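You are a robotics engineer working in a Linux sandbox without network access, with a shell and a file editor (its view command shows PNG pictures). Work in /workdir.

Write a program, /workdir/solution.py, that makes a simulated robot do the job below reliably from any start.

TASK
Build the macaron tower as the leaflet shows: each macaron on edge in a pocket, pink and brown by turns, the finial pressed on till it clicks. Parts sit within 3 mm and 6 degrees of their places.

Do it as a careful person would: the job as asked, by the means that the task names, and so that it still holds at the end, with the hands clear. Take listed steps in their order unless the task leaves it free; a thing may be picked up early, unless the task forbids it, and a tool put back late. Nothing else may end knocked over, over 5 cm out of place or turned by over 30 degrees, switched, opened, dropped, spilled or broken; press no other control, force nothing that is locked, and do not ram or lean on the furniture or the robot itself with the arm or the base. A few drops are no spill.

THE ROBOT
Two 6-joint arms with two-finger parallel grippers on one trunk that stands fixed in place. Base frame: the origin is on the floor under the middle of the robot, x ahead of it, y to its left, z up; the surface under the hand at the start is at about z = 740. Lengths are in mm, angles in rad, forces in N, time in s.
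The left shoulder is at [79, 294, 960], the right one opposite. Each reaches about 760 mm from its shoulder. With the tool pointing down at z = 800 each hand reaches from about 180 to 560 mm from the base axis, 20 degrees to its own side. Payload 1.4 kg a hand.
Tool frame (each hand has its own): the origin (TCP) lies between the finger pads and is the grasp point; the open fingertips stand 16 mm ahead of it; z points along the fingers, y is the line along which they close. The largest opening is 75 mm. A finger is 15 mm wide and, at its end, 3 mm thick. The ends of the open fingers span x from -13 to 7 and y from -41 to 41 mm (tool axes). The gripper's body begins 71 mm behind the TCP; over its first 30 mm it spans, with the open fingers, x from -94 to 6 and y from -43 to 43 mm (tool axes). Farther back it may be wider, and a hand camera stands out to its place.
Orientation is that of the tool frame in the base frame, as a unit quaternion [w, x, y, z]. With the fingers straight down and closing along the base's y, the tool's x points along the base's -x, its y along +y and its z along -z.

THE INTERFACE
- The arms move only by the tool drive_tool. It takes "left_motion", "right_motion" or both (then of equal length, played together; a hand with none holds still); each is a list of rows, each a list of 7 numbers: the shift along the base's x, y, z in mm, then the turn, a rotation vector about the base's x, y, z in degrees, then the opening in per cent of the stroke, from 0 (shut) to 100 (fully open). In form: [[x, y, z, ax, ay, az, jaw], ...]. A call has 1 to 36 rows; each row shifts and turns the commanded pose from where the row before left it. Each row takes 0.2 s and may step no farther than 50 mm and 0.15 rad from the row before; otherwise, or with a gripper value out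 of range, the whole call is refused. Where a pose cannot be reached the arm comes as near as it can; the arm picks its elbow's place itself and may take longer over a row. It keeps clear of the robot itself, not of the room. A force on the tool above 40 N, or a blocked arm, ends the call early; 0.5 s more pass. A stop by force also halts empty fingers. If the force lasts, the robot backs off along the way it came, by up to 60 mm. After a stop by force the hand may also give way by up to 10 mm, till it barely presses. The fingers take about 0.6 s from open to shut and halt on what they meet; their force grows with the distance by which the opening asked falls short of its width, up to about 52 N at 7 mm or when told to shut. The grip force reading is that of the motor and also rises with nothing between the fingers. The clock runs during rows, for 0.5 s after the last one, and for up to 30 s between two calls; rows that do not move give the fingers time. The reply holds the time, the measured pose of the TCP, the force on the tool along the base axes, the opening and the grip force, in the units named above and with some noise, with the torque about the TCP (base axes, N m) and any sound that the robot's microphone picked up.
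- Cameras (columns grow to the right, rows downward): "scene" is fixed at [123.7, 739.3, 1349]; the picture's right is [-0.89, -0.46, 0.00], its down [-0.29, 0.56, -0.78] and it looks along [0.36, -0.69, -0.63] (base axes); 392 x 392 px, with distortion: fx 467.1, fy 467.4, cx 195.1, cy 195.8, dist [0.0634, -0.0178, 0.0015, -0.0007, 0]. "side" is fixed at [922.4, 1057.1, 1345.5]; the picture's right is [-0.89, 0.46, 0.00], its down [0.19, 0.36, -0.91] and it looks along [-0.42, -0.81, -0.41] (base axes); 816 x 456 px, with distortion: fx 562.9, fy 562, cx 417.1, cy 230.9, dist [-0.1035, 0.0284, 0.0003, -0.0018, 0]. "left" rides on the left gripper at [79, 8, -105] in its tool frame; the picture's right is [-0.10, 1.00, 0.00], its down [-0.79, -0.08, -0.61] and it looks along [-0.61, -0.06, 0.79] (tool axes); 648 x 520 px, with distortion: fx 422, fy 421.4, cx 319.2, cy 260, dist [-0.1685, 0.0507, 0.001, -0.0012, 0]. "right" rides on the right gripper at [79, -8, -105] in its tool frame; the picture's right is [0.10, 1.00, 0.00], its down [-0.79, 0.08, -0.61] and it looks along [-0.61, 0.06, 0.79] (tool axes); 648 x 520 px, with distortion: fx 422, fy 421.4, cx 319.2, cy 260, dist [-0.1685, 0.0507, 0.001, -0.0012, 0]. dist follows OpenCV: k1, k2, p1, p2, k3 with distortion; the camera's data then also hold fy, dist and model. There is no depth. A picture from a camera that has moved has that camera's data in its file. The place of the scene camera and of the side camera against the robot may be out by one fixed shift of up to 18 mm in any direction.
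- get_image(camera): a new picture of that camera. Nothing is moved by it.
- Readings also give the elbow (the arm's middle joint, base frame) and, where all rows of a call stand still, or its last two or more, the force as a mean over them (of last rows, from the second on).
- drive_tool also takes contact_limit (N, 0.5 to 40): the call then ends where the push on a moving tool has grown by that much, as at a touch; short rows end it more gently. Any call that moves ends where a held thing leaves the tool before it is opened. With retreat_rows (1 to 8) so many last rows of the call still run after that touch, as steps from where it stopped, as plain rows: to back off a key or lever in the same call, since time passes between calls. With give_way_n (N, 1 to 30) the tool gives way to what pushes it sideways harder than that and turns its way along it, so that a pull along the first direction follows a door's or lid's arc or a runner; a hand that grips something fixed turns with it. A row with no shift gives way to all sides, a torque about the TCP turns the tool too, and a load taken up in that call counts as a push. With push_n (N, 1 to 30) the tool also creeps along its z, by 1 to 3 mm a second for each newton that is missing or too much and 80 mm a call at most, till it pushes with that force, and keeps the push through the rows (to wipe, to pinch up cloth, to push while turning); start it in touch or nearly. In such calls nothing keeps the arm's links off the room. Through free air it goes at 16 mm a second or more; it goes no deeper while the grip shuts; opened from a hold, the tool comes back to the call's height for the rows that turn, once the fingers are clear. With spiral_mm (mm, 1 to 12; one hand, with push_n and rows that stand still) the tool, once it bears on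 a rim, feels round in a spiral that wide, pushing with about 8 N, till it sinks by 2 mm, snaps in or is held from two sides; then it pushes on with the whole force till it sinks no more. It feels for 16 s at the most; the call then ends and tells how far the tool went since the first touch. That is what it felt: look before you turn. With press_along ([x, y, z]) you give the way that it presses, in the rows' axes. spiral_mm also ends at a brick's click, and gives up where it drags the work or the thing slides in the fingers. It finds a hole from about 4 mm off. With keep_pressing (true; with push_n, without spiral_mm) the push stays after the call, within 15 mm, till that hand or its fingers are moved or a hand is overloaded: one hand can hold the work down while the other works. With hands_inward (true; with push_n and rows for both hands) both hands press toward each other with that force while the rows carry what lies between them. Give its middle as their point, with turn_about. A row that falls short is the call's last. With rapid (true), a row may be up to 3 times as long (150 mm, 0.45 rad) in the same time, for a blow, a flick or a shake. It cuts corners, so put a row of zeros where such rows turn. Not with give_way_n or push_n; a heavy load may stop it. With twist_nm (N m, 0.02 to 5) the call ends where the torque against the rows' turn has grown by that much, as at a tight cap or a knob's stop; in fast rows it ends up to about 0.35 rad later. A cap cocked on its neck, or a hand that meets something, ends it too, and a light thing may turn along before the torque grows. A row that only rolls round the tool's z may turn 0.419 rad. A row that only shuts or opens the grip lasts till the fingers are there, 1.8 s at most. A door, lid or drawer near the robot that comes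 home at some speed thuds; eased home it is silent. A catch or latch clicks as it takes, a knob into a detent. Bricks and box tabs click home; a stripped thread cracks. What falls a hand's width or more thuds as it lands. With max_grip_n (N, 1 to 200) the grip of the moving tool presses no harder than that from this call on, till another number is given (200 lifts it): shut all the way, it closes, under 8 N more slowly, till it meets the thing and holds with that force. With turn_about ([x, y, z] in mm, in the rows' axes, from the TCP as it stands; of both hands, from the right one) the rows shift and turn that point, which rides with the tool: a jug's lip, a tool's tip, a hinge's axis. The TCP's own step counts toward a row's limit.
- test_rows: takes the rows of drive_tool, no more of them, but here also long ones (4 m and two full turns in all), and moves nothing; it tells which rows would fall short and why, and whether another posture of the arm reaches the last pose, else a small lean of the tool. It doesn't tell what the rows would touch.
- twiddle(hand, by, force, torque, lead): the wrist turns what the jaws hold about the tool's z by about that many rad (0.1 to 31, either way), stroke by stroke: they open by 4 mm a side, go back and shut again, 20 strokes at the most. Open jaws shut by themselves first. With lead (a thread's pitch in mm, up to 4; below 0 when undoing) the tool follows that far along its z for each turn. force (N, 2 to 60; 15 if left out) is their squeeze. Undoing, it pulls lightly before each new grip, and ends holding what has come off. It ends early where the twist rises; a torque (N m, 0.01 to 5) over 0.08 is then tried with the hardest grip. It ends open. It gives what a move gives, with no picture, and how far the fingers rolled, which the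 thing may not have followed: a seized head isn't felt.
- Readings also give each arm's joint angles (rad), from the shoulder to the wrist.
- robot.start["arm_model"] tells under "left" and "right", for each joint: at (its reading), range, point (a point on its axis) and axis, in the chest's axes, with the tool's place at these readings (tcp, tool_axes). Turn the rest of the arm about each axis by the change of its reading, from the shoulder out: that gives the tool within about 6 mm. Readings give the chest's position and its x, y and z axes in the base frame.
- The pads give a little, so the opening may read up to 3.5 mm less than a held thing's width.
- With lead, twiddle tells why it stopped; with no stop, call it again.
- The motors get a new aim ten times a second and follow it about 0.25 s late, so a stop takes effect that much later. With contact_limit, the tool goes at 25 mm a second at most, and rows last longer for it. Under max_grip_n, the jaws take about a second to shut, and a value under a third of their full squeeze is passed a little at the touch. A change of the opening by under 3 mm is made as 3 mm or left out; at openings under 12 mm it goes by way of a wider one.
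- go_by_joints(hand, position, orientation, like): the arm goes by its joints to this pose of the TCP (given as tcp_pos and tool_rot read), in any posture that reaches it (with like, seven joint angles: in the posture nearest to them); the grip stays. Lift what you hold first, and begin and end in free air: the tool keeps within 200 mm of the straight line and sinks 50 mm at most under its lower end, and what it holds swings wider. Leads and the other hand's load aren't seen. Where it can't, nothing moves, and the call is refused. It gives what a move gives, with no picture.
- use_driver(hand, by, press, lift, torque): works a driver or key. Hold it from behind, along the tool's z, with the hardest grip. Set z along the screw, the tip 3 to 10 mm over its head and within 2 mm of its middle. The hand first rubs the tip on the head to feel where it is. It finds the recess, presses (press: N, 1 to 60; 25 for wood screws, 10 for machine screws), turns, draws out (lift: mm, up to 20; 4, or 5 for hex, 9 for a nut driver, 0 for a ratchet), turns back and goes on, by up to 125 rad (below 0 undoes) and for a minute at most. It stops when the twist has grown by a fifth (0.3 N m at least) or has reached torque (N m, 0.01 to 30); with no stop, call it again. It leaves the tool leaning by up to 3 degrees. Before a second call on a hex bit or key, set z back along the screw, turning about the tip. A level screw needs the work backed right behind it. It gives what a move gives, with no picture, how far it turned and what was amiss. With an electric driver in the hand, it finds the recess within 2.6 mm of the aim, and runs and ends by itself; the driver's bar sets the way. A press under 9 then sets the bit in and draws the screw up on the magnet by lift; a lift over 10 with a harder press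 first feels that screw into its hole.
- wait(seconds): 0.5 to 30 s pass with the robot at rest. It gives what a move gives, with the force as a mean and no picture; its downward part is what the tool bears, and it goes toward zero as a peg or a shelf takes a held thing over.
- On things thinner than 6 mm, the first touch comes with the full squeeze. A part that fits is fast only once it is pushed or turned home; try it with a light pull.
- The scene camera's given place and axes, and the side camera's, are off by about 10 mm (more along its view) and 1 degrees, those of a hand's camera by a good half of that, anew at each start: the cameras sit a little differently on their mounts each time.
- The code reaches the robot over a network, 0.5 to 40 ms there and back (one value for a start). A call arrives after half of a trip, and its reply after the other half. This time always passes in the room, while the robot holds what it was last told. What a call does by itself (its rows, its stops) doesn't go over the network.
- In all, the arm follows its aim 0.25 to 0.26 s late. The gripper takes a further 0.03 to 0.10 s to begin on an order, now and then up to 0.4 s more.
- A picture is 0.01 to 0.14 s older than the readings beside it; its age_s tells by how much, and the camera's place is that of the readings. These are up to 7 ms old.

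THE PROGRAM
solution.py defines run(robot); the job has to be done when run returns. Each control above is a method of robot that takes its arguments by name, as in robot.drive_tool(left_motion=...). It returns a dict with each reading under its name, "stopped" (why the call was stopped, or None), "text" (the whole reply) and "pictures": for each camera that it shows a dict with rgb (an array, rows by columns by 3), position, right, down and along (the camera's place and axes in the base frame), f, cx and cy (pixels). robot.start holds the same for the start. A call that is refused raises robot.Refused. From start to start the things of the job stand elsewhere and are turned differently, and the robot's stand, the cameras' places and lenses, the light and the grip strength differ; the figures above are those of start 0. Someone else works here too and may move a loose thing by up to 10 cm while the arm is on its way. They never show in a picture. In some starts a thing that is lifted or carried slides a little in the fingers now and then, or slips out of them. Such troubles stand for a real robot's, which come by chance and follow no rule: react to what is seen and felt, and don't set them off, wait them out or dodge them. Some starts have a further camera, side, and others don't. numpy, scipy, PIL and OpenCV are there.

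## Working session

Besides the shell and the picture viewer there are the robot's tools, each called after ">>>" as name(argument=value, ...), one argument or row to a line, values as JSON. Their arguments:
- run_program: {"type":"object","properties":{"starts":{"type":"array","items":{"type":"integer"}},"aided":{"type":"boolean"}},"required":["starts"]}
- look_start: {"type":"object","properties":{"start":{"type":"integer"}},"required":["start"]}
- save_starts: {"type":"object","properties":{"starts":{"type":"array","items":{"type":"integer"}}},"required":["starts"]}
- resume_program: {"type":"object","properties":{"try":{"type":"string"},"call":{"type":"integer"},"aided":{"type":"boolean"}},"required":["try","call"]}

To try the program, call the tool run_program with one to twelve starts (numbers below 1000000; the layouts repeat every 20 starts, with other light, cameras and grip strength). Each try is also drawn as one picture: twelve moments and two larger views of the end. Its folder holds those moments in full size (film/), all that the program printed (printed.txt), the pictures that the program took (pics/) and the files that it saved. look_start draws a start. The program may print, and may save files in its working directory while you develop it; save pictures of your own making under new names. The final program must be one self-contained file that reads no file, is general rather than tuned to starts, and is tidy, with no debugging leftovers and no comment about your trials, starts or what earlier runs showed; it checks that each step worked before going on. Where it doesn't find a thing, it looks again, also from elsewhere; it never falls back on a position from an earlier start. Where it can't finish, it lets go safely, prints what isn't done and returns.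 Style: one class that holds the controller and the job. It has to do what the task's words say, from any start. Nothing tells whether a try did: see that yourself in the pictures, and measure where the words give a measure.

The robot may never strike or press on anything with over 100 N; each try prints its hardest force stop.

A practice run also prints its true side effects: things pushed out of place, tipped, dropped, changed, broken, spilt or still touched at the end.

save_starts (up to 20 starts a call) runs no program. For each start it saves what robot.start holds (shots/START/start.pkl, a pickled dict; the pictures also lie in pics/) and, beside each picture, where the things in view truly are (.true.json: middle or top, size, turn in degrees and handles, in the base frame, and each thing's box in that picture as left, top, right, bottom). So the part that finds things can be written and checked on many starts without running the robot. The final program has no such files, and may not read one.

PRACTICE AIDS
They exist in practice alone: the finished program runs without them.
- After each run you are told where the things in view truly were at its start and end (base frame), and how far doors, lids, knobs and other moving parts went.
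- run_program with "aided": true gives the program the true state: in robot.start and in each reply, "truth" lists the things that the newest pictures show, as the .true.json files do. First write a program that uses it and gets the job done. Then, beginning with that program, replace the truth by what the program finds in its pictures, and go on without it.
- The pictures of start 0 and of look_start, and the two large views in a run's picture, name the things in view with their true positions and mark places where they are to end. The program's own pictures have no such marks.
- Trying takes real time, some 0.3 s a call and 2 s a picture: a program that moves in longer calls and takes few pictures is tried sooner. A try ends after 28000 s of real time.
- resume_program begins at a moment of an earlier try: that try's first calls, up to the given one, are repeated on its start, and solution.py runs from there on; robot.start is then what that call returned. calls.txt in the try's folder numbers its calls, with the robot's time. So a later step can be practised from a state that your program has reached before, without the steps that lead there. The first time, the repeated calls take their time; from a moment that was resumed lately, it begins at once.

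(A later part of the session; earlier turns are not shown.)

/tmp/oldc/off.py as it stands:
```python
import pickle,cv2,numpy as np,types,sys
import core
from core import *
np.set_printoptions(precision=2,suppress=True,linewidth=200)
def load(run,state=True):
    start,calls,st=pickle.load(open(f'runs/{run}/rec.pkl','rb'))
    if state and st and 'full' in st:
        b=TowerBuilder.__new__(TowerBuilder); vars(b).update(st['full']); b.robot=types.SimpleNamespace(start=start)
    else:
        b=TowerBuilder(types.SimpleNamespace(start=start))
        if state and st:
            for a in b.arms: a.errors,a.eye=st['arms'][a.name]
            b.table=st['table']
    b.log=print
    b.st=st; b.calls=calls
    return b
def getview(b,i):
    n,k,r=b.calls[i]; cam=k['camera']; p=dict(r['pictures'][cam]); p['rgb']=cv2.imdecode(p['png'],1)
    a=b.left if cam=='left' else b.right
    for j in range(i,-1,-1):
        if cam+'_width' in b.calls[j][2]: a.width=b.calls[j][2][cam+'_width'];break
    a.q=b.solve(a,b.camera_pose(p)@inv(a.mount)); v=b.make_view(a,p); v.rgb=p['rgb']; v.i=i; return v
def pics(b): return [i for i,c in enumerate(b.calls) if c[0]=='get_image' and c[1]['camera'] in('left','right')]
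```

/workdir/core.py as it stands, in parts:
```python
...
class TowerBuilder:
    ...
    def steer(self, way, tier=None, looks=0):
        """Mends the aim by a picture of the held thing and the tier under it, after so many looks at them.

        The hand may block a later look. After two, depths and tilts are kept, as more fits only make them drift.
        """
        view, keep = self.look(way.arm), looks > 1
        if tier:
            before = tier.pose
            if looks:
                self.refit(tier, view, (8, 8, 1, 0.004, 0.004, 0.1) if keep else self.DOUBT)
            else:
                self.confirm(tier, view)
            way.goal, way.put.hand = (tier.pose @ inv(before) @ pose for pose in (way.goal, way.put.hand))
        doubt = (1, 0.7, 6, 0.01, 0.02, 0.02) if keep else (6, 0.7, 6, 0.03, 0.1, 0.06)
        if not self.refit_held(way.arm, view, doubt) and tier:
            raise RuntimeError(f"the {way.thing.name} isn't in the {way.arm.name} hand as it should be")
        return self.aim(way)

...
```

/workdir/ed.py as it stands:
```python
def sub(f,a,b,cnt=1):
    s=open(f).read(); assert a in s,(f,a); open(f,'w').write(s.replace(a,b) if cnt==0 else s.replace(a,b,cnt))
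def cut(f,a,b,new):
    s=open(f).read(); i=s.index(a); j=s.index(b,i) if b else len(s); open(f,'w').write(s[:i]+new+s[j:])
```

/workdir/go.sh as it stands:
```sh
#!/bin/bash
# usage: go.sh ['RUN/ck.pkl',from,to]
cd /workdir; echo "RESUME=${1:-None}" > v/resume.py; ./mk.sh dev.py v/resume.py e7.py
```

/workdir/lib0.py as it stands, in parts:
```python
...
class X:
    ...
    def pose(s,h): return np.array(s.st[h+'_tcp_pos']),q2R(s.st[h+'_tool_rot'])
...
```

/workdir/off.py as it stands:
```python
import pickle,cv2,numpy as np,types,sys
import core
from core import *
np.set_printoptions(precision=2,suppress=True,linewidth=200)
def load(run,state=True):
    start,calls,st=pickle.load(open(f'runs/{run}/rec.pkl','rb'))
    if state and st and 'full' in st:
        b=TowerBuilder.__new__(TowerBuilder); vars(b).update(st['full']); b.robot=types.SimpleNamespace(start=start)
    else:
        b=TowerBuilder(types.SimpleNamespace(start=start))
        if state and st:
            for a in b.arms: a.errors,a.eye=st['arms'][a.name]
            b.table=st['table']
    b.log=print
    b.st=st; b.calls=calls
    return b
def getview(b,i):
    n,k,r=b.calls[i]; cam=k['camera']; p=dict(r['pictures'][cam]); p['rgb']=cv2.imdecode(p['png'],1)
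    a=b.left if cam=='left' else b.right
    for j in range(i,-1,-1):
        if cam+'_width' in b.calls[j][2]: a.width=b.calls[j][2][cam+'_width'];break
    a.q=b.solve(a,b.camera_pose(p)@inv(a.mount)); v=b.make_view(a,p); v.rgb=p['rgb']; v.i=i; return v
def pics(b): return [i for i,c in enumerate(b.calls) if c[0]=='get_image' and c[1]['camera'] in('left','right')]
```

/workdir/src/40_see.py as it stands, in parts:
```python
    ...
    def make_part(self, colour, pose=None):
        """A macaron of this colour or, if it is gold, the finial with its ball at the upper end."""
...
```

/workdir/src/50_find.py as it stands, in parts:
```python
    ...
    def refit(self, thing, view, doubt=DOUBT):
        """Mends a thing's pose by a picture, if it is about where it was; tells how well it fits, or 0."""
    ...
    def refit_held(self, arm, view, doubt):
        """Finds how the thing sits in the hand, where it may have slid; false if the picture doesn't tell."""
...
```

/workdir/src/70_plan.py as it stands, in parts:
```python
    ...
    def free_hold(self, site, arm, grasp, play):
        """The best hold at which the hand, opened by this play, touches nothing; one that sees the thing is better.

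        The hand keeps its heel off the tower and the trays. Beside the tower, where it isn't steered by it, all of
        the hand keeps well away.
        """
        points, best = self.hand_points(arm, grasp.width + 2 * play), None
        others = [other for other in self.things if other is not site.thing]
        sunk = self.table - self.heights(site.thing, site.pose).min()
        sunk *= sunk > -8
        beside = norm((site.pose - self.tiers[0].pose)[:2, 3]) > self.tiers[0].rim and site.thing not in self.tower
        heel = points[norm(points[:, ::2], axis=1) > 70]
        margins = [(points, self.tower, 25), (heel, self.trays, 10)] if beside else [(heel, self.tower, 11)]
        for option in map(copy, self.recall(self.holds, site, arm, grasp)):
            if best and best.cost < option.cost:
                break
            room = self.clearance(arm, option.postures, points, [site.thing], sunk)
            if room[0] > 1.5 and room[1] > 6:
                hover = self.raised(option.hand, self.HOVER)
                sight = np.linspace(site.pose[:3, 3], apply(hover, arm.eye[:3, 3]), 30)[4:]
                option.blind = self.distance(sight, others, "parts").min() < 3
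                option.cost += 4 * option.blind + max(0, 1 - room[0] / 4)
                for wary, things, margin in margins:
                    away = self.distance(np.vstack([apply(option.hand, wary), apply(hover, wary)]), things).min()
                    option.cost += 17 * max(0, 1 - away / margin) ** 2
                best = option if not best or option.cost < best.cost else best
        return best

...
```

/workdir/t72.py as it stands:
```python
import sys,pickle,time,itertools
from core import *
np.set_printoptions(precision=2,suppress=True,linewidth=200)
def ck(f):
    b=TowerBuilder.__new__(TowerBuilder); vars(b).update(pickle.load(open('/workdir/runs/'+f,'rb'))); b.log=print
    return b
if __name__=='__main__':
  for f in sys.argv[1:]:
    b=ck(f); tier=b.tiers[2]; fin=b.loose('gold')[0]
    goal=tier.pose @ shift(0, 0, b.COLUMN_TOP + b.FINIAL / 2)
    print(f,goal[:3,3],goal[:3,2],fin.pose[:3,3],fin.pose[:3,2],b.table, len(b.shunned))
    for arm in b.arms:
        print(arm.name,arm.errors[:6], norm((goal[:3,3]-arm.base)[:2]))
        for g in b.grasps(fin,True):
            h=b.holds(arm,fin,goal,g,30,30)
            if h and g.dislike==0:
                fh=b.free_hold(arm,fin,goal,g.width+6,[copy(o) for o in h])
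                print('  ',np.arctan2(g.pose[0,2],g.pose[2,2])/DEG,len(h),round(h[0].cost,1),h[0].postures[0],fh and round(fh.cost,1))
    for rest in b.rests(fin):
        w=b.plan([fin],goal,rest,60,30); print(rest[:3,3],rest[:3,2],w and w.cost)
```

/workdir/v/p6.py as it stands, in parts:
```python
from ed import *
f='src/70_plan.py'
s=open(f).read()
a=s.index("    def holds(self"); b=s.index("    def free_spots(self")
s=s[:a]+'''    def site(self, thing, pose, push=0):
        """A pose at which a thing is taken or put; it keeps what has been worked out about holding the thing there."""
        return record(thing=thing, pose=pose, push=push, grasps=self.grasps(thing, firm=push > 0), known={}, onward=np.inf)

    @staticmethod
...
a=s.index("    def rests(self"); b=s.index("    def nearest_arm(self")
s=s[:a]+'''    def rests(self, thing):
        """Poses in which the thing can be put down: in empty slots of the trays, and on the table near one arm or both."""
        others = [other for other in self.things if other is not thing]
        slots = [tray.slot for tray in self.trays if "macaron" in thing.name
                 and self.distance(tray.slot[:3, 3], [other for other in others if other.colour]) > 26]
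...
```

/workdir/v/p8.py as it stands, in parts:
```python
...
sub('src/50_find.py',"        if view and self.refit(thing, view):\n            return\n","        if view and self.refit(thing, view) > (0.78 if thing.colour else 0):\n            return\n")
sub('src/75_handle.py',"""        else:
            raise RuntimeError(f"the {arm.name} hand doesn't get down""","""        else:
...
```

```bash
cd /workdir && export OMP_NUM_THREADS=1 && cat > t105.py <<'E'
from off import *
b=load('047_start206'); b.log=lambda *a:print('   ',*a) if a[0]=='held' else 0
m=b.make_part('yellow'); small=b.tiers[2]
for i in (615,619,636,653,671,675,710,714):
    v=getview(b,i-1); arm=b.right; arm.held=m; best=None
    arm.grasp=b.way.grasp.pose.copy()
    print(i,b.refit(small,v),b.refit_held(arm,v,(6,.7,6,.03,.1,.06)))
E
python3 t105.py 2>&1 | cut -c1-150; cat t74.py; cat replay.py | head -40
```

```text
    held yellow macaron 26 1.0 [-1.31  0.04 -1.31 -0.03 -0.02  0.35] 40.6
615 0.92098975 True
    held yellow macaron 7 1.0 [-1.26  0.2  -1.07  0.03  0.07  0.16] 40.6
    held yellow macaron 7 1.0 [-1.25  0.2  -1.09  0.03  0.07  0.15] 40.6
    held yellow macaron 5 0.625 [-4.01  0.39  6.34  0.02  0.14  0.57] 40.6
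    held yellow macaron 8 1.0 [-1.12  0.17 -1.25  0.    0.49 -0.08] 40.6
    held yellow macaron 7 1.0 [-1.31  0.21 -1.01  0.04 -0.16  0.18] 40.6
619 0.7881356 False
    held yellow macaron 23 0.92 [-1.49  0.16  0.52  0.01 -0.22 -0.  ] 40.6
636 0.96249324 True
    held yellow macaron 28 1.0 [-1.04  0.11  0.26  0.15  1.31  0.27] 40.6
653 0.90259486 True
    held yellow macaron 23 0.9583333 [-1.44  0.17 -0.63 -0.1  -0.59  0.01] 40.6
671 0.9212758 True
    held yellow macaron 6 1.0 [-1.55  0.2  -0.36  0.04  0.11  0.14] 40.6
    held yellow macaron 6 1.0 [-1.57  0.2  -0.34  0.05  0.11  0.09] 40.6
    held yellow macaron 6 1.0 [-4.91  0.2   7.56  0.03  0.15  0.14] 40.6
    held yellow macaron 3 0.16666667 [ 7.18  0.27  0.38 -0.02 -0.57 -0.14] 40.6
    held yellow macaron 6 0.7001734 [-5.82 -0.09  2.77 -0.02 -0.2  -0.06] 40.6
675 0.76229507 False
    held yellow macaron 24 1.0 [-0.96  0.14  0.35  0.19  1.32 -0.19] 40.9
710 0.93369174 True
    held yellow macaron 7 1.0 [-1.16  0.15  0.58 -0.01 -0.13  0.21] 40.9
    held yellow macaron 6 1.0 [-1.16  0.15  0.58 -0.   -0.14  0.21] 40.9
    held yellow macaron 6 1.0 [-1.29  0.18  0.94  0.02  0.18  0.26] 40.9
    held yellow macaron 7 1.0 [-1.1   0.15  0.52 -0.02  0.1   0.25] 40.9
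    held yellow macaron 9 0.9 [-2.97  0.07  2.75  0.02 -0.3   0.09] 40.9
714 0.89344263 False
from t72 import *
import glob
def fix(b):
    for t in b.trays:
        if not hasattr(t,'slot'): t.slot=t.pose@lying(24.5*Z,0)
    if hasattr(b,'detour') and hasattr(b,'site'):
        front=min(t.pose[0,3] for t in b.trays)
        b.area=cv2.convexHull(np.float32(list(b.area.reshape(-1,2))+[(front,t.pose[1,3]) for t in b.trays]))
    return b
def desc(w): return '%s%.1f(%d,%d)'%(w.arm.name[0].upper(),w.cost,*[int(np.arccos(-h.hand[2,2])/DEG) for h in (w.take,w.put)])
if __name__=='__main__':
  for f in sys.argv[1:]:
    b=fix(ck(f)); tier=b.tiers[2]; fin=b.loose('gold')[0]; out=[]
    goal=tier.pose @ shift(0, 0, b.COLUMN_TOP + b.FINIAL / 2); t=time.time()
    def reloc(w): out.append(desc(w)+'>%d,%d%s'%(*w.goal[:2,3],'^' if abs(w.goal[2,2])>.9 else '_')); w.thing.pose=w.goal
    b.relocate=reloc; p=fin.pose[:2,3].round()
    try:
        for k in range(6):
            w=b.route([fin],goal,30)
            if w: out.append(desc(w)); break
    except RuntimeError as e: out.append('FAIL')
    print(f.split('/')[0],goal[:2,3].round(),p,*out,'%.0fs'%(time.time()-t),flush=True)
import pickle,sys,os,cv2,importlib.util
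class End(BaseException): pass
class Fake:
    class Refused(Exception): pass
    def __init__(s,run):
        s.start,s.calls,_=pickle.load(open(f'/workdir/runs/{run}/rec.pkl','rb')); s.i=0
    def __getattr__(s,n):
        def call(**k):
            if s.i>=len(s.calls) or s.calls[s.i][0]!=n or (n=='get_image' and s.calls[s.i][1]!=k): print('replay ends at',s.i,'of',len(s.calls)); raise End()
            r=dict(s.calls[s.i][2]); s.i+=1
            r['pictures']={c:dict(p,rgb=cv2.imdecode(p['png'],1)) for c,p in r['pictures'].items()}
            return r
        return call
os.makedirs('/tmp/rp',exist_ok=True); os.chdir('/tmp/rp'); sys.path.insert(0,'/workdir'); import solution
try: solution.run(Fake(sys.argv[1]))
except End: pass
```

```bash
cd /workdir && export OMP_NUM_THREADS=1 && cat > v/p.py <<'E'
import sys; sys.path.insert(0,'/workdir')
from ed import *
sub('src/75_handle.py','if not self.refit_held(way.arm, view, doubt) and tier:','if not self.refit_held(way.arm, view, doubt) and tier and not way.put.blind:')
E
python3 v/p.py && ./go.sh && F=$(ls runs/04[234]_*/ck_small_*.pkl runs/039_start8[23]/ck_small_*.pkl | sed 's/runs.//' | awk 'NR%2==1 || /039|123|115/') && (python3 t74.py $F > v/new.txt 2>&1 &) ; mkdir -p /tmp/oldc && cat old/src_047/[0-8]*.py > /tmp/oldc/core.py && cp t72.py t74.py /tmp/oldc/ && cd /tmp/oldc && timeout 560 python3 t74.py $F > /workdir/v/old.txt 2>&1; sleep 5; cd /workdir; paste -d'\n' v/old.txt v/new.txt | cut -c1-150
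```

```text
039_start82 [427.  30.] [ 623. -384.] R11.7(43,45)>500,-350^ R10.5(22,22) 49s
039_start82 [427.  30.] [ 623. -384.] R20.3(43,45)>560,-50^ R12.6(22,22) 129s
039_start83 [397.  77.] [ 462. -294.] R1.7(8,7)>460,-350_ R14.8(37,52)>580,80^ L3.8(22,22)>520,220^ L4.4(15,14) 163s
039_start83 [397.  77.] [ 462. -294.] R1.0(6,7)>460,-350_ R6.1(30,30)>560,10_ L13.5(45,45)>530,310^ L4.4(15,14) 191s
042_start100 [380.  34.] [ 382. -342.] R11.6(44,45)>520,-350^ R9.0(22,22) 64s
042_start100 [380.  34.] [ 382. -342.] R12.0(44,45)>520,-350^ R9.0(22,22) 66s
042_start102 [436.  29.] [ 629. -397.] R8.0(31,30)>490,-350_ R7.0(7,7)>360,140_ L11.9(45,45)>550,290^ L5.4(15,14) 195s
```

```bash
cd /workdir && export OMP_NUM_THREADS=1 && pkill -f t74.py; cat v/new.txt; cat > v/p.py <<'E'
import sys; sys.path.insert(0,'/workdir')
from ed import *
sub('src/70_plan.py','[(points, self.tower, 25), (heel, self.trays, 10)] if beside else [(heel, self.tower, 11)]','[(points, self.tower, 25, 17), (heel, self.trays, 10, 9)] if beside else [(heel, self.tower, 11, 17)]')
sub('src/70_plan.py','for wary, things, margin in margins:','for wary, things, margin, dislike in margins:')
sub('src/70_plan.py','option.cost += 17 * max(0, 1 - away / margin) ** 2','option.cost += dislike * max(0, 1 - away / margin) ** 2')
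E
python3 v/p.py && ./go.sh && (python3 t74.py $(ls runs/039_start82/ck_small* runs/043_start123/ck_small* | sed 's/runs.//') > v/new.txt 2>&1 &) ; python3 replay.py 044_start132 2>&1 | tail -3; tail -3 /tmp/rp/log.txt | cut -c1-200; cat v/new.txt
```

```text
039_start82 [427.  30.] [ 623. -384.] R20.3(43,45)>560,-50^ R12.6(22,22) 129s
039_start83 [397.  77.] [ 462. -294.] R1.0(6,7)>460,-350_ R6.1(30,30)>560,10_ L13.5(45,45)>530,310^ L4.4(15,14) 191s
042_start100 [380.  34.] [ 382. -342.] R12.0(44,45)>520,-350^ R9.0(22,22) 66s
BUILT
[522 p114 996s] examine yellow macaron [(48, 0.94), (21, 0.95), (26, 0.63)]
[522 p114 996s] RESULT [0.67 2.51 0.31] [-0.84  0.48]
[522 p114 996s] DONE last [335.11  63.04 768.23]
039_start82 [427.  30.] [ 623. -384.] R17.5(43,45)>500,-350^ R10.5(22,22) 96s
043_start123 [418.  89.] [ 462. -296.] R1.0(7,7)>460,-350_ R7.4(30,30)>570,0_ L17.7(52,37)>530,310^ L4.4(15,14) 157s
```

>>> run_program(
  starts=[205,147,148,149,150,151,152,153,154,155,156,157],
)

```text
start 205: the program ran to its end; ended at 449 s after 136 calls; force stops 0; side effects: none; picture: runs/049_start205/film.png
truly, at the start (base frame, mm): large tier middle [399.0, -82.0, 785.0], turned 0.0 degrees; pink macaron middle [246.0, 92.0, 765.0], turned -91.0 degrees; brown macaron middle [302.0, 91.0, 765.0], turned -91.0 degrees; pink macaron middle [247.0, 158.0, 765.0], turned -91.0 degrees; brown macaron middle [303.0, 157.0, 765.0], turned -91.0 degrees; pink macaron middle [247.0, 224.0, 765.0], turned -91.0 degrees; brown macaron middle [303.0, 223.0, 765.0], turned -91.0 degrees; pink macaron middle [248.0, 290.0, 765.0], turned -91.0 degrees; brown macaron middle [304.0, 289.0, 765.0], turned -91.0 degrees; medium tier middle [460.0, 201.0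, 774.0], turned 6.0 degrees; green macaron middle [340.0, -454.0, 765.0], turned -92.0 degrees; green macaron middle [342.0, -388.0, 765.0], turned -92.0 degrees; green macaron middle [345.0, -322.0, 765.0], turned -92.0 degrees; green macaron middle [284.0, -452.0, 765.0], turned -92.0 degrees; green macaron middle [286.0, -386.0, 765.0], turned -92.0 degrees; green macaron middle [289.0, -320.0, 765.0], turned -92.0 degrees
truly, at the end (base frame, mm): large tier middle [399.0, -82.0, 785.0], turned 0.0 degrees; pink macaron middle [246.0, 92.0, 765.0], turned -91.0 degrees; brown macaron middle [302.0, 91.0, 765.0], turned -91.0 degrees; pink macaron middle [247.0, 158.0, 765.0], turned -91.0 degrees; brown macaron middle [303.0, 157.0, 765.0], turned -91.0 degrees; pink macaron middle [247.0, 224.0, 765.0], turned -91.0 degrees; brown macaron middle [303.0, 223.0, 765.0], turned -91.0 degrees; pink macaron middle [248.0, 290.0, 765.0], turned -91.0 degrees; brown macaron middle [304.0, 289.0, 765.0], turned -91.0 degrees; medium tier middle [460.0, 201.0, 774.0], turned 6.0 degrees; green macaron middle [340.0, -454.0, 765.0], turned -92.0 degrees; green macaron middle [342.0, -388.0, 765.0], turned -92.0 degrees; green macaron middle [345.0, -322.0, 765.0], turned -92.0 degrees; green macaron middle [284.0, -452.0, 765.0], turned -92.0 degrees; green macaron middle [286.0, -386.0, 765.0], turned -92.0 degrees; green macaron middle [289.0, -320.0, 765.0], turned -92.0 degrees
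EXC

start 147: the program ran to its end; ended at 999 s after 533 calls; force stops 0; side effects: none; picture: runs/049_start147/film.png
truly, at the start (base frame, mm): large tier middle [451.0, 8.0, 785.0], turned 87.0 degrees; pink macaron middle [326.0, 172.0, 765.0], turned -82.0 degrees; brown macaron middle [381.0, 179.0, 765.0], turned -82.0 degrees; pink macaron middle [317.0, 237.0, 765.0], turned -82.0 degrees; brown macaron middle [373.0, 245.0, 765.0], turned -82.0 degrees; pink macaron middle [308.0, 302.0, 765.0], turned -82.0 degrees; brown macaron middle [364.0, 310.0, 765.0], turned -82.0 degrees; pink macaron middle [299.0, 368.0, 765.0], turned -82.0 degrees; brown macaron middle [355.0, 375.0, 765.0], turned -82.0 degrees; medium tier middle [533.0, 308.0, 774.0], turned 85.0 degrees; green macaron middle [354.0, -282.0, 765.0], turned -87.0 degrees; green macaron middle [351.0, -216.0, 765.0], turned -87.0 degrees; green macaron middle [347.0, -150.0, 765.0], turned -87.0 degrees; green macaron middle [298.0, -284.0, 765.0], turned -87.0 degrees; green macaron middle [295.0, -219.0, 765.0], turned -87.0 degrees; green macaron middle [291.0, -153.0, 765.0], turned -87.0 degrees
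truly, at the end (base frame, mm): large tier middle [376.0, 11.0, 785.0], turned 77.0 degrees; pink macaron middle [311.0, -28.0, 787.0], turned -57.0 degrees; brown macaron middle [451.0, -4.0, 787.0], turned 77.0 degrees; pink macaron middle [442.0, 50.0, 787.0], turned -58.0 degrees; brown macaron middle [360.0, -63.0, 787.0], turned -13.0 degrees; pink macaron middle [335.0, 75.0, 787.0], turned 32.0 degrees; brown macaron middle [393.0, 84.0, 787.0], turned -13.0 degrees; pink macaron middle [418.0, -51.0, 787.0], turned 32.0 degrees; brown macaron middle [302.0, 29.0, 787.0], turned 77.0 degrees; medium tier middle [376.0, 11.0, 852.0], turned 62.0 degrees; green macaron middle [327.0, 40.0, 843.0], turned 62.0 degrees; green macaron middle [372.0, 68.0, 843.0], turned -178.0 degrees; green macaron middle [330.0, -20.0, 843.0], turned -58.0 degrees; green macaron middle [425.0, -17.0, 843.0], turned 62.0 degrees; green macaron middle [423.0, 41.0, 843.0], turned 121.0 degrees; green macaron middle [380.0, -45.0, 843.0], turned 2.0 degrees
BUILT

start 148: the program ran to its end; ended at 1109 s after 563 calls; force stops 0; side effects: none; picture: runs/049_start148/film.png
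truly, at the start (base frame, mm): large tier middle [475.0, 110.0, 785.0], turned -90.0 degrees; pink macaron middle [291.0, 265.0, 765.0], turned -92.0 degrees; brown macaron middle [347.0, 264.0, 765.0], turned -92.0 degrees; pink macaron middle [293.0, 331.0, 765.0], turned -92.0 degrees; brown macaron middle [349.0, 330.0, 765.0], turned -92.0 degrees; pink macaron middle [294.0, 397.0, 765.0], turned -92.0 degrees; brown macaron middle [350.0, 396.0, 765.0], turned -92.0 degrees; pink macaron middle [296.0, 463.0, 765.0], turned -92.0 degrees; brown macaron middle [352.0, 462.0, 765.0], turned -92.0 degrees; medium tier middle [552.0, 339.0, 774.0], turned -112.0 degrees; green macaron middle [383.0, -207.0, 765.0], turned -90.0 degrees; green macaron middle [383.0, -141.0, 765.0], turned -90.0 degrees; green macaron middle [384.0, -75.0, 765.0], turned -90.0 degrees; green macaron middle [327.0, -207.0, 765.0], turned -90.0 degrees; green macaron middle [327.0, -141.0, 765.0], turned -90.0 degrees; green macaron middle [328.0, -75.0, 765.0], turned -90.0 degrees
truly, at the end (base frame, mm): large tier middle [363.0, 87.0, 785.0], turned -98.0 degrees; pink macaron middle [425.0, 133.0, 787.0], turned -53.0 degrees; brown macaron middle [352.0, 11.0, 787.0], turned -7.0 degrees; pink macaron middle [316.0, 147.0, 787.0], turned -143.0 degrees; brown macaron middle [288.0, 98.0, 787.0], turned 82.0 degrees; pink macaron middle [409.0, 26.0, 787.0], turned -143.0 degrees; brown macaron middle [440.0, 77.0, 787.0], turned 82.0 degrees; pink macaron middle [304.0, 41.0, 787.0], turned 127.0 degrees; brown macaron middle [373.0, 162.0, 787.0], turned 171.0 degrees; medium tier middle [363.0, 87.0, 852.0], turned 97.0 degrees; green macaron middle [342.0, 34.0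, 843.0], turned 159.0 degrees; green macaron middle [328.0, 131.0, 843.0], turned -144.0 degrees; green macaron middle [386.0, 137.0, 843.0], turned -23.0 degrees; green macaron middle [308.0, 80.0, 843.0], turned -83.0 degrees; green macaron middle [420.0, 92.0, 843.0], turned -83.0 degrees; green macaron middle [399.0, 43.0, 843.0], turned 37.0 degrees
BUILT

start 149: the program ran to its end; ended at 1049 s after 548 calls; force stops 0; side effects: none; picture: runs/049_start149/film.png
truly, at the start (base frame, mm): large tier middle [428.0, 13.0, 785.0], turned 89.0 degrees; pink macaron middle [381.0, 186.0, 765.0], turned -88.0 degrees; brown macaron middle [437.0, 188.0, 765.0], turned -88.0 degrees; pink macaron middle [379.0, 252.0, 765.0], turned -88.0 degrees; brown macaron middle [435.0, 254.0, 765.0], turned -88.0 degrees; pink macaron middle [377.0, 318.0, 765.0], turned -88.0 degrees; brown macaron middle [433.0, 320.0, 765.0], turned -88.0 degrees; pink macaron middle [375.0, 384.0, 765.0], turned -88.0 degrees; brown macaron middle [431.0, 386.0, 765.0], turned -88.0 degrees; medium tier middle [605.0, 289.0, 774.0], turned -102.0 degrees; green macaron middle [419.0, -313.0, 765.0], turned -84.0 degrees; green macaron middle [412.0, -247.0, 765.0], turned -84.0 degrees; green macaron middle [406.0, -182.0, 765.0], turned -84.0 degrees; green macaron middle [363.0, -319.0, 765.0], turned -84.0 degrees; green macaron middle [357.0, -253.0, 765.0], turned -84.0 degrees; green macaron middle [350.0, -187.0, 765.0], turned -84.0 degrees
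truly, at the end (base frame, mm): large tier middle [416.0, -3.0, 785.0], turned 93.0 degrees; pink macaron middle [466.0, 55.0, 787.0], turned -43.0 degrees; brown macaron middle [493.0, 0.0, 787.0], turned -87.0 degrees; pink macaron middle [364.0, -56.0, 787.0], turned -42.0 degrees; brown macaron middle [418.0, -79.0, 787.0], turned 3.0 degrees; pink macaron middle [473.0, -53.0, 787.0], turned -133.0 degrees; brown macaron middle [415.0, 74.0, 787.0], turned -177.0 degrees; pink macaron middle [359.0, 48.0, 787.0], turned -132.0 degrees; brown macaron middle [340.0, -5.0, 787.0], turned 93.0 degrees; medium tier middle [416.0, -3.0, 852.0], turned -133.0 degrees; green macaron middle [431.0, 50.0, 843.0], turned 167.0 degrees; green macaron middle [457.0, -38.0, 843.0], turned -133.0 degrees; green macaron middle [376.0, 38.0, 843.0], turned 47.0 degrees; green macaron middle [362.0, -17.0, 843.0], turned 107.0 degrees; green macaron middle [469.0, 13.0, 843.0], turned 107.0 degrees; green macaron middle [403.0, -58.0, 843.0], turned -13.0 degrees
BUILT

start 150: the program ran to its end; ended at 1013 s after 533 calls; force stops 0; side effects: none; picture: runs/049_start150/film.png
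truly, at the start (base frame, mm): large tier middle [474.0, -101.0, 785.0], turned 17.0 degrees; pink macaron middle [327.0, 89.0, 765.0], turned -88.0 degrees; brown macaron middle [383.0, 91.0, 765.0], turned -88.0 degrees; pink macaron middle [324.0, 155.0, 765.0], turned -88.0 degrees; brown macaron middle [380.0, 157.0, 765.0], turned -88.0 degrees; pink macaron middle [322.0, 221.0, 765.0], turned -88.0 degrees; brown macaron middle [378.0, 223.0, 765.0], turned -88.0 degrees; pink macaron middle [319.0, 287.0, 765.0], turned -88.0 degrees; brown macaron middle [375.0, 289.0, 765.0], turned -88.0 degrees; medium tier middle [548.0, 190.0, 774.0], turned 27.0 degrees; green macaron middle [353.0, -440.0, 765.0], turned -100.0 degrees; green macaron middle [365.0, -375.0, 765.0], turned -100.0 degrees; green macaron middle [377.0, -310.0, 765.0], turned -100.0 degrees; green macaron middle [298.0, -430.0, 765.0], turned -100.0 degrees; green macaron middle [310.0, -365.0, 765.0], turned -100.0 degrees; green macaron middle [322.0, -300.0, 765.0], turned -100.0 degrees
truly, at the end (base frame, mm): large tier middle [377.0, -73.0, 785.0], turned 18.0 degrees; pink macaron middle [443.0, -108.0, 787.0], turned -117.0 degrees; brown macaron middle [402.0, -144.0, 787.0], turned -162.0 degrees; pink macaron middle [341.0, -139.0, 787.0], turned -27.0 degrees; brown macaron middle [449.0, -47.0, 787.0], turned -71.0 degrees; pink macaron middle [412.0, -5.0, 787.0], turned -27.0 degrees; brown macaron middle [353.0, 0.0, 787.0], turned -162.0 degrees; pink macaron middle [309.0, -38.0, 787.0], turned -116.0 degrees; brown macaron middle [306.0, -97.0, 787.0], turned 109.0 degrees; medium tier middle [377.0, -73.0, 852.0], turned 3.0 degrees; green macaron middle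 [327.0, -49.0, 843.0], turned 63.0 degrees; green macaron middle [375.0, -18.0, 843.0], turned 4.0 degrees; green macaron middle [426.0, -99.0, 843.0], turned -118.0 degrees; green macaron middle [425.0, -43.0, 843.0], turned -57.0 degrees; green macaron middle [379.0, -129.0, 843.0], turned 3.0 degrees; green macaron middle [330.0, -105.0, 843.0], turned -56.0 degrees
BUILT

start 151: the program ran to its end; ended at 1142 s after 680 calls; force stops 0; side effects: none; picture: runs/049_start151/film.png
truly, at the start (base frame, mm): large tier middle [352.0, 9.0, 785.0], turned -98.0 degrees; pink macaron middle [205.0, 182.0, 765.0], turned -95.0 degrees; brown macaron middle [260.0, 178.0, 765.0], turned -95.0 degrees; pink macaron middle [210.0, 248.0, 765.0], turned -95.0 degrees; brown macaron middle [266.0, 243.0, 765.0], turned -95.0 degrees; pink macaron middle [215.0, 314.0, 765.0], turned -95.0 degrees; brown macaron middle [271.0, 309.0, 765.0], turned -95.0 degrees; pink macaron middle [221.0, 380.0, 765.0], turned -95.0 degrees; brown macaron middle [277.0, 375.0, 765.0], turned -95.0 degrees; medium tier middle [449.0, 291.0, 774.0], turned -155.0 degrees; green macaron middle [284.0, -311.0, 765.0], turned -82.0 degrees; green macaron middle [275.0, -245.0, 765.0], turned -82.0 degrees; green macaron middle [266.0, -180.0, 765.0], turned -82.0 degrees; green macaron middle [228.0, -318.0, 765.0], turned -82.0 degrees; green macaron middle [219.0, -253.0, 765.0], turned -82.0 degrees; green macaron middle [211.0, -187.0, 765.0], turned -82.0 degrees
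truly, at the end (base frame, mm): large tier middle [328.0, -6.0, 785.0], turned -100.0 degrees; pink macaron middle [314.0, -82.0, 787.0], turned 170.0 degrees; brown macaron middle [390.0, 38.0, 787.0], turned -54.0 degrees; pink macaron middle [253.0, 5.0, 787.0], turned -100.0 degrees; brown macaron middle [371.0, -70.0, 787.0], turned -145.0 degrees; pink macaron middle [341.0, 68.0, 787.0], turned 170.0 degrees; brown macaron middle [283.0, 55.0, 787.0], turned -145.0 degrees; pink macaron middle [404.0, -18.0, 787.0], turned 81.0 degrees; brown macaron middle [265.0, -51.0, 787.0], turned -55.0 degrees; medium tier middle [328.0, -6.0, 852.0], turned 140.0 degrees; green macaron middle [310.0, 47.0, 843.0], turned 20.0 degrees; green macaron middle [291.0, -49.0, 843.0], turned 140.0 degrees; green macaron middle [362.0, 38.0, 843.0], turned -40.0 degrees; green macaron middle [274.0, 4.0, 843.0], turned 80.0 degrees; green macaron middle [384.0, -13.0, 843.0], turned 80.0 degrees; green macaron middle [345.0, -59.0, 843.0], turned 20.0 degrees
BUILT

start 152: the program ran to its end; ended at 1018 s after 535 calls; force stops 0; side effects: none; picture: runs/049_start152/film.png
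truly, at the start (base frame, mm): large tier middle [394.0, 86.0, 785.0], turned -172.0 degrees; pink macaron middle [211.0, 279.0, 765.0], turned -85.0 degrees; brown macaron middle [267.0, 284.0, 765.0], turned -85.0 degrees; pink macaron middle [206.0, 345.0, 765.0], turned -85.0 degrees; brown macaron middle [261.0, 350.0, 765.0], turned -85.0 degrees; pink macaron middle [200.0, 411.0, 765.0], turned -85.0 degrees; brown macaron middle [256.0, 416.0, 765.0], turned -85.0 degrees; pink macaron middle [194.0, 477.0, 765.0], turned -85.0 degrees; brown macaron middle [250.0, 481.0, 765.0], turned -85.0 degrees; medium tier middle [432.0, 385.0, 774.0], turned -33.0 degrees; green macaron middle [270.0, -223.0, 765.0], turned -92.0 degrees; green macaron middle [273.0, -158.0, 765.0], turned -92.0 degrees; green macaron middle [276.0, -92.0, 765.0], turned -92.0 degrees; green macaron middle [214.0, -221.0, 765.0], turned -92.0 degrees; green macaron middle [217.0, -155.0, 765.0], turned -92.0 degrees; green macaron middle [220.0, -89.0, 765.0], turned -92.0 degrees
truly, at the end (base frame, mm): large tier middle [336.0, 63.0, 785.0], turned -172.0 degrees; pink macaron middle [348.0, -13.0, 787.0], turned -172.0 degrees; brown macaron middle [291.0, 1.0, 787.0], turned -36.0 degrees; pink macaron middle [412.0, 73.0, 787.0], turned -82.0 degrees; brown macaron middle [381.0, 123.0, 787.0], turned -37.0 degrees; pink macaron middle [261.0, 51.0, 787.0], turned -82.0 degrees; brown macaron middle [397.0, 16.0, 787.0], turned 53.0 degrees; pink macaron middle [325.0, 138.0, 787.0], turned 9.0 degrees; brown macaron middle [275.0, 107.0, 787.0], turned 53.0 degrees; medium tier middle [336.0, 62.0, 852.0], turned -79.0 degrees; green macaron middle [353.0, 117.0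, 843.0], turned -20.0 degrees; green macaron middle [371.0, 19.0, 843.0], turned -139.0 degrees; green macaron middle [301.0, 106.0, 843.0], turned 41.0 degrees; green macaron middle [319.0, 9.0, 843.0], turned -19.0 degrees; green macaron middle [280.0, 53.0, 843.0], turned -79.0 degrees; green macaron middle [391.0, 75.0, 843.0], turned -81.0 degrees
BUILT

start 153: the program ran to its end; ended at 1188 s after 606 calls; force stops 0; side effects: none; picture: runs/049_start153/film.png
truly, at the start (base frame, mm): large tier middle [462.0, -101.0, 785.0], turned -89.0 degrees; pink macaron middle [319.0, 66.0, 765.0], turned -85.0 degrees; brown macaron middle [375.0, 71.0, 765.0], turned -85.0 degrees; pink macaron middle [313.0, 131.0, 765.0], turned -85.0 degrees; brown macaron middle [369.0, 137.0, 765.0], turned -85.0 degrees; pink macaron middle [307.0, 197.0, 765.0], turned -85.0 degrees; brown macaron middle [362.0, 202.0, 765.0], turned -85.0 degrees; pink macaron middle [300.0, 263.0, 765.0], turned -85.0 degrees; brown macaron middle [356.0, 268.0, 765.0], turned -85.0 degrees; medium tier middle [523.0, 158.0, 774.0], turned 161.0 degrees; green macaron middle [347.0, -423.0, 765.0], turned -93.0 degrees; green macaron middle [350.0, -357.0, 765.0], turned -93.0 degrees; green macaron middle [353.0, -291.0, 765.0], turned -93.0 degrees; green macaron middle [291.0, -420.0, 765.0], turned -93.0 degrees; green macaron middle [294.0, -354.0, 765.0], turned -93.0 degrees; green macaron middle [297.0, -288.0, 765.0], turned -93.0 degrees
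truly, at the end (base frame, mm): large tier middle [362.0, -90.0, 785.0], turned -91.0 degrees; pink macaron middle [416.0, -35.0, 787.0], turned 134.0 degrees; brown macaron middle [439.0, -94.0, 787.0], turned -91.0 degrees; pink macaron middle [417.0, -144.0, 787.0], turned -136.0 degrees; brown macaron middle [363.0, -166.0, 787.0], turned 178.0 degrees; pink macaron middle [306.0, -141.0, 787.0], turned -46.0 degrees; brown macaron middle [287.0, -90.0, 787.0], turned -90.0 degrees; pink macaron middle [312.0, -34.0, 787.0], turned -137.0 degrees; brown macaron middle [364.0, -13.0, 787.0], turned 179.0 degrees; medium tier middle [362.0, -90.0, 852.0], turned -106.0 degrees; green macaron middle [322.0, -129.0, 843.0], turned -46.0 degrees; green macaron middle [349.0, -35.0, 843.0], turned 14.0 degrees; green macaron middle [417.0, -107.0, 843.0], turned -106.0 degrees; green macaron middle [405.0, -53.0, 843.0], turned -46.0 degrees; green macaron middle [375.0, -145.0, 843.0], turned 14.0 degrees; green macaron middle [308.0, -75.0, 843.0], turned -106.0 degrees
BUILT

start 154: the program ran to its end; ended at 936 s after 508 calls; force stops 0; side effects: none; picture: runs/049_start154/film.png
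truly, at the start (base frame, mm): large tier middle [362.0, -7.0, 785.0], turned 84.0 degrees; pink macaron middle [234.0, 190.0, 765.0], turned -84.0 degrees; brown macaron middle [289.0, 196.0, 765.0], turned -84.0 degrees; pink macaron middle [227.0, 255.0, 765.0], turned -84.0 degrees; brown macaron middle [282.0, 261.0, 765.0], turned -84.0 degrees; pink macaron middle [220.0, 321.0, 765.0], turned -84.0 degrees; brown macaron middle [275.0, 327.0, 765.0], turned -84.0 degrees; pink macaron middle [212.0, 387.0, 765.0], turned -84.0 degrees; brown macaron middle [268.0, 393.0, 765.0], turned -84.0 degrees; medium tier middle [437.0, 223.0, 774.0], turned 96.0 degrees; green macaron middle [279.0, -306.0, 765.0], turned -92.0 degrees; green macaron middle [282.0, -241.0, 765.0], turned -92.0 degrees; green macaron middle [284.0, -175.0, 765.0], turned -92.0 degrees; green macaron middle [223.0, -304.0, 765.0], turned -92.0 degrees; green macaron middle [226.0, -239.0, 765.0], turned -92.0 degrees; green macaron middle [228.0, -173.0, 765.0], turned -92.0 degrees
truly, at the end (base frame, mm): large tier middle [354.0, -8.0, 785.0], turned 84.0 degrees; pink macaron middle [430.0, -18.0, 787.0], turned -95.0 degrees; brown macaron middle [403.0, -67.0, 787.0], turned -141.0 degrees; pink macaron middle [344.0, -84.0, 787.0], turned -5.0 degrees; brown macaron middle [295.0, -56.0, 787.0], turned -51.0 degrees; pink macaron middle [278.0, -2.0, 787.0], turned -96.0 degrees; brown macaron middle [305.0, 49.0, 787.0], turned -141.0 degrees; pink macaron middle [363.0, 67.0, 787.0], turned 174.0 degrees; brown macaron middle [414.0, 39.0, 787.0], turned 128.0 degrees; medium tier middle [354.0, -9.0, 852.0], turned -6.0 degrees; green macaron middle [403.0, 15.0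, 843.0], turned -66.0 degrees; green macaron middle [300.0, -30.0, 843.0], turned -66.0 degrees; green macaron middle [307.0, 23.0, 843.0], turned 54.0 degrees; green macaron middle [399.0, -41.0, 843.0], turned -126.0 degrees; green macaron middle [347.0, -65.0, 843.0], turned -6.0 degrees; green macaron middle [359.0, 46.0, 843.0], turned -6.0 degrees
BUILT

start 155: the program ran to its end; ended at 985 s after 546 calls; force stops 0; side effects: none; picture: runs/049_start155/film.png
truly, at the start (base frame, mm): large tier middle [454.0, 60.0, 785.0], turned -91.0 degrees; pink macaron middle [323.0, 210.0, 765.0], turned -88.0 degrees; brown macaron middle [379.0, 212.0, 765.0], turned -88.0 degrees; pink macaron middle [321.0, 276.0, 765.0], turned -88.0 degrees; brown macaron middle [377.0, 278.0, 765.0], turned -88.0 degrees; pink macaron middle [319.0, 342.0, 765.0], turned -88.0 degrees; brown macaron middle [375.0, 344.0, 765.0], turned -88.0 degrees; pink macaron middle [317.0, 408.0, 765.0], turned -88.0 degrees; brown macaron middle [373.0, 410.0, 765.0], turned -88.0 degrees; medium tier middle [554.0, 286.0, 774.0], turned -107.0 degrees; green macaron middle [357.0, -263.0, 765.0], turned -89.0 degrees; green macaron middle [356.0, -197.0, 765.0], turned -89.0 degrees; green macaron middle [355.0, -131.0, 765.0], turned -89.0 degrees; green macaron middle [301.0, -264.0, 765.0], turned -89.0 degrees; green macaron middle [300.0, -198.0, 765.0], turned -89.0 degrees; green macaron middle [299.0, -132.0, 765.0], turned -89.0 degrees
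truly, at the end (base frame, mm): large tier middle [376.0, 34.0, 785.0], turned -107.0 degrees; pink macaron middle [354.0, -38.0, 787.0], turned -17.0 degrees; brown macaron middle [339.0, 101.0, 787.0], turned 28.0 degrees; pink macaron middle [304.0, 57.0, 787.0], turned -107.0 degrees; brown macaron middle [309.0, -1.0, 787.0], turned -62.0 degrees; pink macaron middle [398.0, 106.0, 787.0], turned 162.0 degrees; brown macaron middle [414.0, -33.0, 787.0], turned 28.0 degrees; pink macaron middle [447.0, 10.0, 787.0], turned -107.0 degrees; brown macaron middle [444.0, 68.0, 787.0], turned 119.0 degrees; medium tier middle [376.0, 34.0, 852.0], turned 72.0 degrees; green macaron middle [322.0, 53.0, 843.0], turned -108.0 degrees; green macaron middle [428.0, 16.0, 843.0], turned -108.0 degrees; green macaron middle [335.0, -6.0, 843.0], turned -48.0 degrees; green macaron middle [390.0, -21.0, 843.0], turned -168.0 degrees; green macaron middle [362.0, 88.0, 843.0], turned -168.0 degrees; green macaron middle [419.0, 72.0, 843.0], turned -48.0 degrees
BUILT

start 156: the program ran to its end; ended at 971 s after 548 calls; force stops 0; side effects: none; picture: runs/049_start156/film.png
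truly, at the start (base frame, mm): large tier middle [486.0, 163.0, 785.0], turned 174.0 degrees; pink macaron middle [276.0, 272.0, 765.0], turned -82.0 degrees; brown macaron middle [331.0, 280.0, 765.0], turned -82.0 degrees; pink macaron middle [267.0, 337.0, 765.0], turned -82.0 degrees; brown macaron middle [322.0, 345.0, 765.0], turned -82.0 degrees; pink macaron middle [258.0, 403.0, 765.0], turned -82.0 degrees; brown macaron middle [313.0, 410.0, 765.0], turned -82.0 degrees; pink macaron middle [249.0, 468.0, 765.0], turned -82.0 degrees; brown macaron middle [304.0, 476.0, 765.0], turned -82.0 degrees; medium tier middle [518.0, 430.0, 774.0], turned -177.0 degrees; green macaron middle [340.0, -146.0, 765.0], turned -85.0 degrees; green macaron middle [335.0, -80.0, 765.0], turned -85.0 degrees; green macaron middle [330.0, -15.0, 765.0], turned -85.0 degrees; green macaron middle [284.0, -151.0, 765.0], turned -85.0 degrees; green macaron middle [279.0, -85.0, 765.0], turned -85.0 degrees; green macaron middle [274.0, -19.0, 765.0], turned -85.0 degrees
truly, at the end (base frame, mm): large tier middle [426.0, 151.0, 785.0], turned 175.0 degrees; pink macaron middle [431.0, 227.0, 787.0], turned -4.0 degrees; brown macaron middle [366.0, 104.0, 787.0], turned 130.0 degrees; pink macaron middle [350.0, 158.0, 787.0], turned 84.0 degrees; brown macaron middle [483.0, 200.0, 787.0], turned -50.0 degrees; pink macaron middle [500.0, 145.0, 787.0], turned -95.0 degrees; brown macaron middle [377.0, 211.0, 787.0], turned -140.0 degrees; pink macaron middle [419.0, 76.0, 787.0], turned 175.0 degrees; brown macaron middle [476.0, 94.0, 787.0], turned -140.0 degrees; medium tier middle [426.0, 151.0, 852.0], turned -125.0 degrees; green macaron middle [433.0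, 207.0, 843.0], turned -5.0 degrees; green macaron middle [419.0, 96.0, 843.0], turned -5.0 degrees; green macaron middle [471.0, 120.0, 843.0], turned -125.0 degrees; green macaron middle [374.0, 127.0, 843.0], turned -65.0 degrees; green macaron middle [378.0, 182.0, 843.0], turned 55.0 degrees; green macaron middle [475.0, 175.0, 843.0], turned -65.0 degrees
BUILT

start 157: the program ran to its end; ended at 1019 s after 598 calls; force stops 0; side effects: none; picture: runs/049_start157/film.png
truly, at the start (base frame, mm): large tier middle [493.0, 31.0, 785.0], turned -91.0 degrees; pink macaron middle [285.0, 156.0, 765.0], turned -87.0 degrees; brown macaron middle [341.0, 159.0, 765.0], turned -87.0 degrees; pink macaron middle [282.0, 222.0, 765.0], turned -87.0 degrees; brown macaron middle [338.0, 225.0, 765.0], turned -87.0 degrees; pink macaron middle [279.0, 288.0, 765.0], turned -87.0 degrees; brown macaron middle [335.0, 291.0, 765.0], turned -87.0 degrees; pink macaron middle [276.0, 354.0, 765.0], turned -87.0 degrees; brown macaron middle [332.0, 357.0, 765.0], turned -87.0 degrees; medium tier middle [510.0, 301.0, 774.0], turned 94.0 degrees; green macaron middle [320.0, -275.0, 765.0], turned -89.0 degrees; green macaron middle [319.0, -209.0, 765.0], turned -89.0 degrees; green macaron middle [318.0, -143.0, 765.0], turned -89.0 degrees; green macaron middle [264.0, -276.0, 765.0], turned -89.0 degrees; green macaron middle [263.0, -210.0, 765.0], turned -89.0 degrees; green macaron middle [262.0, -144.0, 765.0], turned -89.0 degrees
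truly, at the end (base frame, mm): large tier middle [416.0, 18.0, 785.0], turned -89.0 degrees; pink macaron middle [493.0, 20.0, 787.0], turned -89.0 degrees; brown macaron middle [360.0, 70.0, 787.0], turned -135.0 degrees; pink macaron middle [414.0, 94.0, 787.0], turned 2.0 degrees; brown macaron middle [469.0, -35.0, 787.0], turned -136.0 degrees; pink macaron middle [339.0, 17.0, 787.0], turned -89.0 degrees; brown macaron middle [469.0, 72.0, 787.0], turned 136.0 degrees; pink macaron middle [415.0, -58.0, 787.0], turned -179.0 degrees; brown macaron middle [362.0, -36.0, 787.0], turned -44.0 degrees; medium tier middle [416.0, 18.0, 852.0], turned 31.0 degrees; green macaron middle [360.0, 20.0, 843.0], turned -89.0 degrees; green macaron middle [444.0, -31.0, 843.0], turned -149.0 degrees; green macaron middle [386.0, -29.0, 843.0], turned -29.0 degrees; green macaron middle [386.0, 65.0, 843.0], turned -149.0 degrees; green macaron middle [444.0, 67.0, 843.0], turned -29.0 degrees; green macaron middle [472.0, 20.0, 843.0], turned -89.0 degrees
BUILT
```

```bash
cd /workdir; for n in 205 147 148 149 150 151 152 153 154 155 156 157; do echo "== $n: $(grep -c TROUBLE runs/049_start$n/log.txt) troubles; $(grep 'pressed 7' runs/049_start$n/log.txt | sed 's/.*pressed 7 \[ *//' | awk '{printf "%.1f ", $3}')"; grep "TROUBLE\|TEXT" runs/049_start$n/log.txt | grep -v snap | cut -c1-170 | head -12; done; cat ends.py; python3 ends.py 049
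```

```text
== 205: 10 troubles; 
[46 p20 135s] TROUBLE the large tier isn't where it was
[56 p24 169s] TROUBLE the large tier isn't where it was
[66 p28 203s] TROUBLE the large tier isn't where it was
[76 p32 236s] TROUBLE the large tier isn't where it was
[86 p36 272s] TROUBLE the large tier isn't where it was
[96 p40 306s] TROUBLE the large tier isn't where it was
[106 p44 342s] TROUBLE the large tier isn't where it was
[116 p48 377s] TROUBLE the large tier isn't where it was
[126 p52 414s] TROUBLE the large tier isn't where it was
[136 p56 449s] TROUBLE the large tier isn't where it was
== 147: 0 troubles; 0.1 -0.4 2.0 
== 148: 2 troubles; 0.2 0.2 12.1 1.7 
[51 p23 126s] TROUBLE the large tier isn't where it was
[84 p29 190s] TROUBLE the brown macaron doesn't stand in its pocket
== 149: 1 troubles; -0.3 0.6 14.5 5.5 
[62 p25 154s] TROUBLE the pink macaron isn't where it was
[534 p120 999s] TEXT ['right hand out of reach, approached as far as the arm can: row 3 (row 3: joint 4 at its end (1 is at the shoulder); short by 0.0 mm and 0.0 rad)']
[539 p120 1017s] TEXT ['right hand out of reach, approached as far as the arm can: row 1 (row 1: joint 4 at its end (1 is at the shoulder); short by 20.0 mm and 0.0 rad)'
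== 150: 0 troubles; -1.2 -0.1 3.1 
== 151: 0 troubles; 12.4 12.6 12.3 12.4 12.4 12.2 11.5 12.1 12.0 12.0 11.8 0.7 -0.1 11.9 12.3 11.9 12.1 12.4 12.5 2.1 
== 152: 0 troubles; -0.1 11.5 -0.5 1.7 
== 153: 0 troubles; -0.1 1.3 12.0 12.2 12.1 1.9 
== 154: 0 troubles; 0.1 0.8 1.8 
== 155: 0 troubles; 11.8 11.5 11.9 -0.1 -0.2 2.4 
== 156: 0 troubles; 0.3 12.5 12.0 -0.2 3.8 
== 157: 0 troubles; 10.5 10.8 11.0 0.7 11.3 11.6 -0.2 12.1 12.5 12.1 11.4 12.7 1.7 
[407 p91 690s] TEXT ['right hand out of reach, approached as far as the arm can: row 18 (row 18: joint 6 at its end (1 is at the shoulder); short by 4.0 mm and 0.035 rad)
# ends.py PREFIX : last hand picture of each try
import sys,glob,cv2,numpy as np,os
ims=[]
for d in sorted(glob.glob(f'/workdir/runs/{sys.argv[1]}_start*')):
    f=sorted(glob.glob(d+'/pics/*.png'),key=lambda f:int(os.path.basename(f).split('_')[0]))[-1]
    im=cv2.imread(f)[0:330,130:520].copy(); cv2.putText(im,d.split('start')[1],(3,14),0,0.5,(0,255,255),1); ims.append(im)
cols=4;h,w=ims[0].shape[:2]; M=np.zeros(((len(ims)+cols-1)//cols*h,cols*w,3),np.uint8)
for k,i in enumerate(ims): M[k//cols*h:k//cols*h+h,k%cols*w:k%cols*w+w]=i
cv2.imwrite('/workdir/v/a.jpg',M)
```

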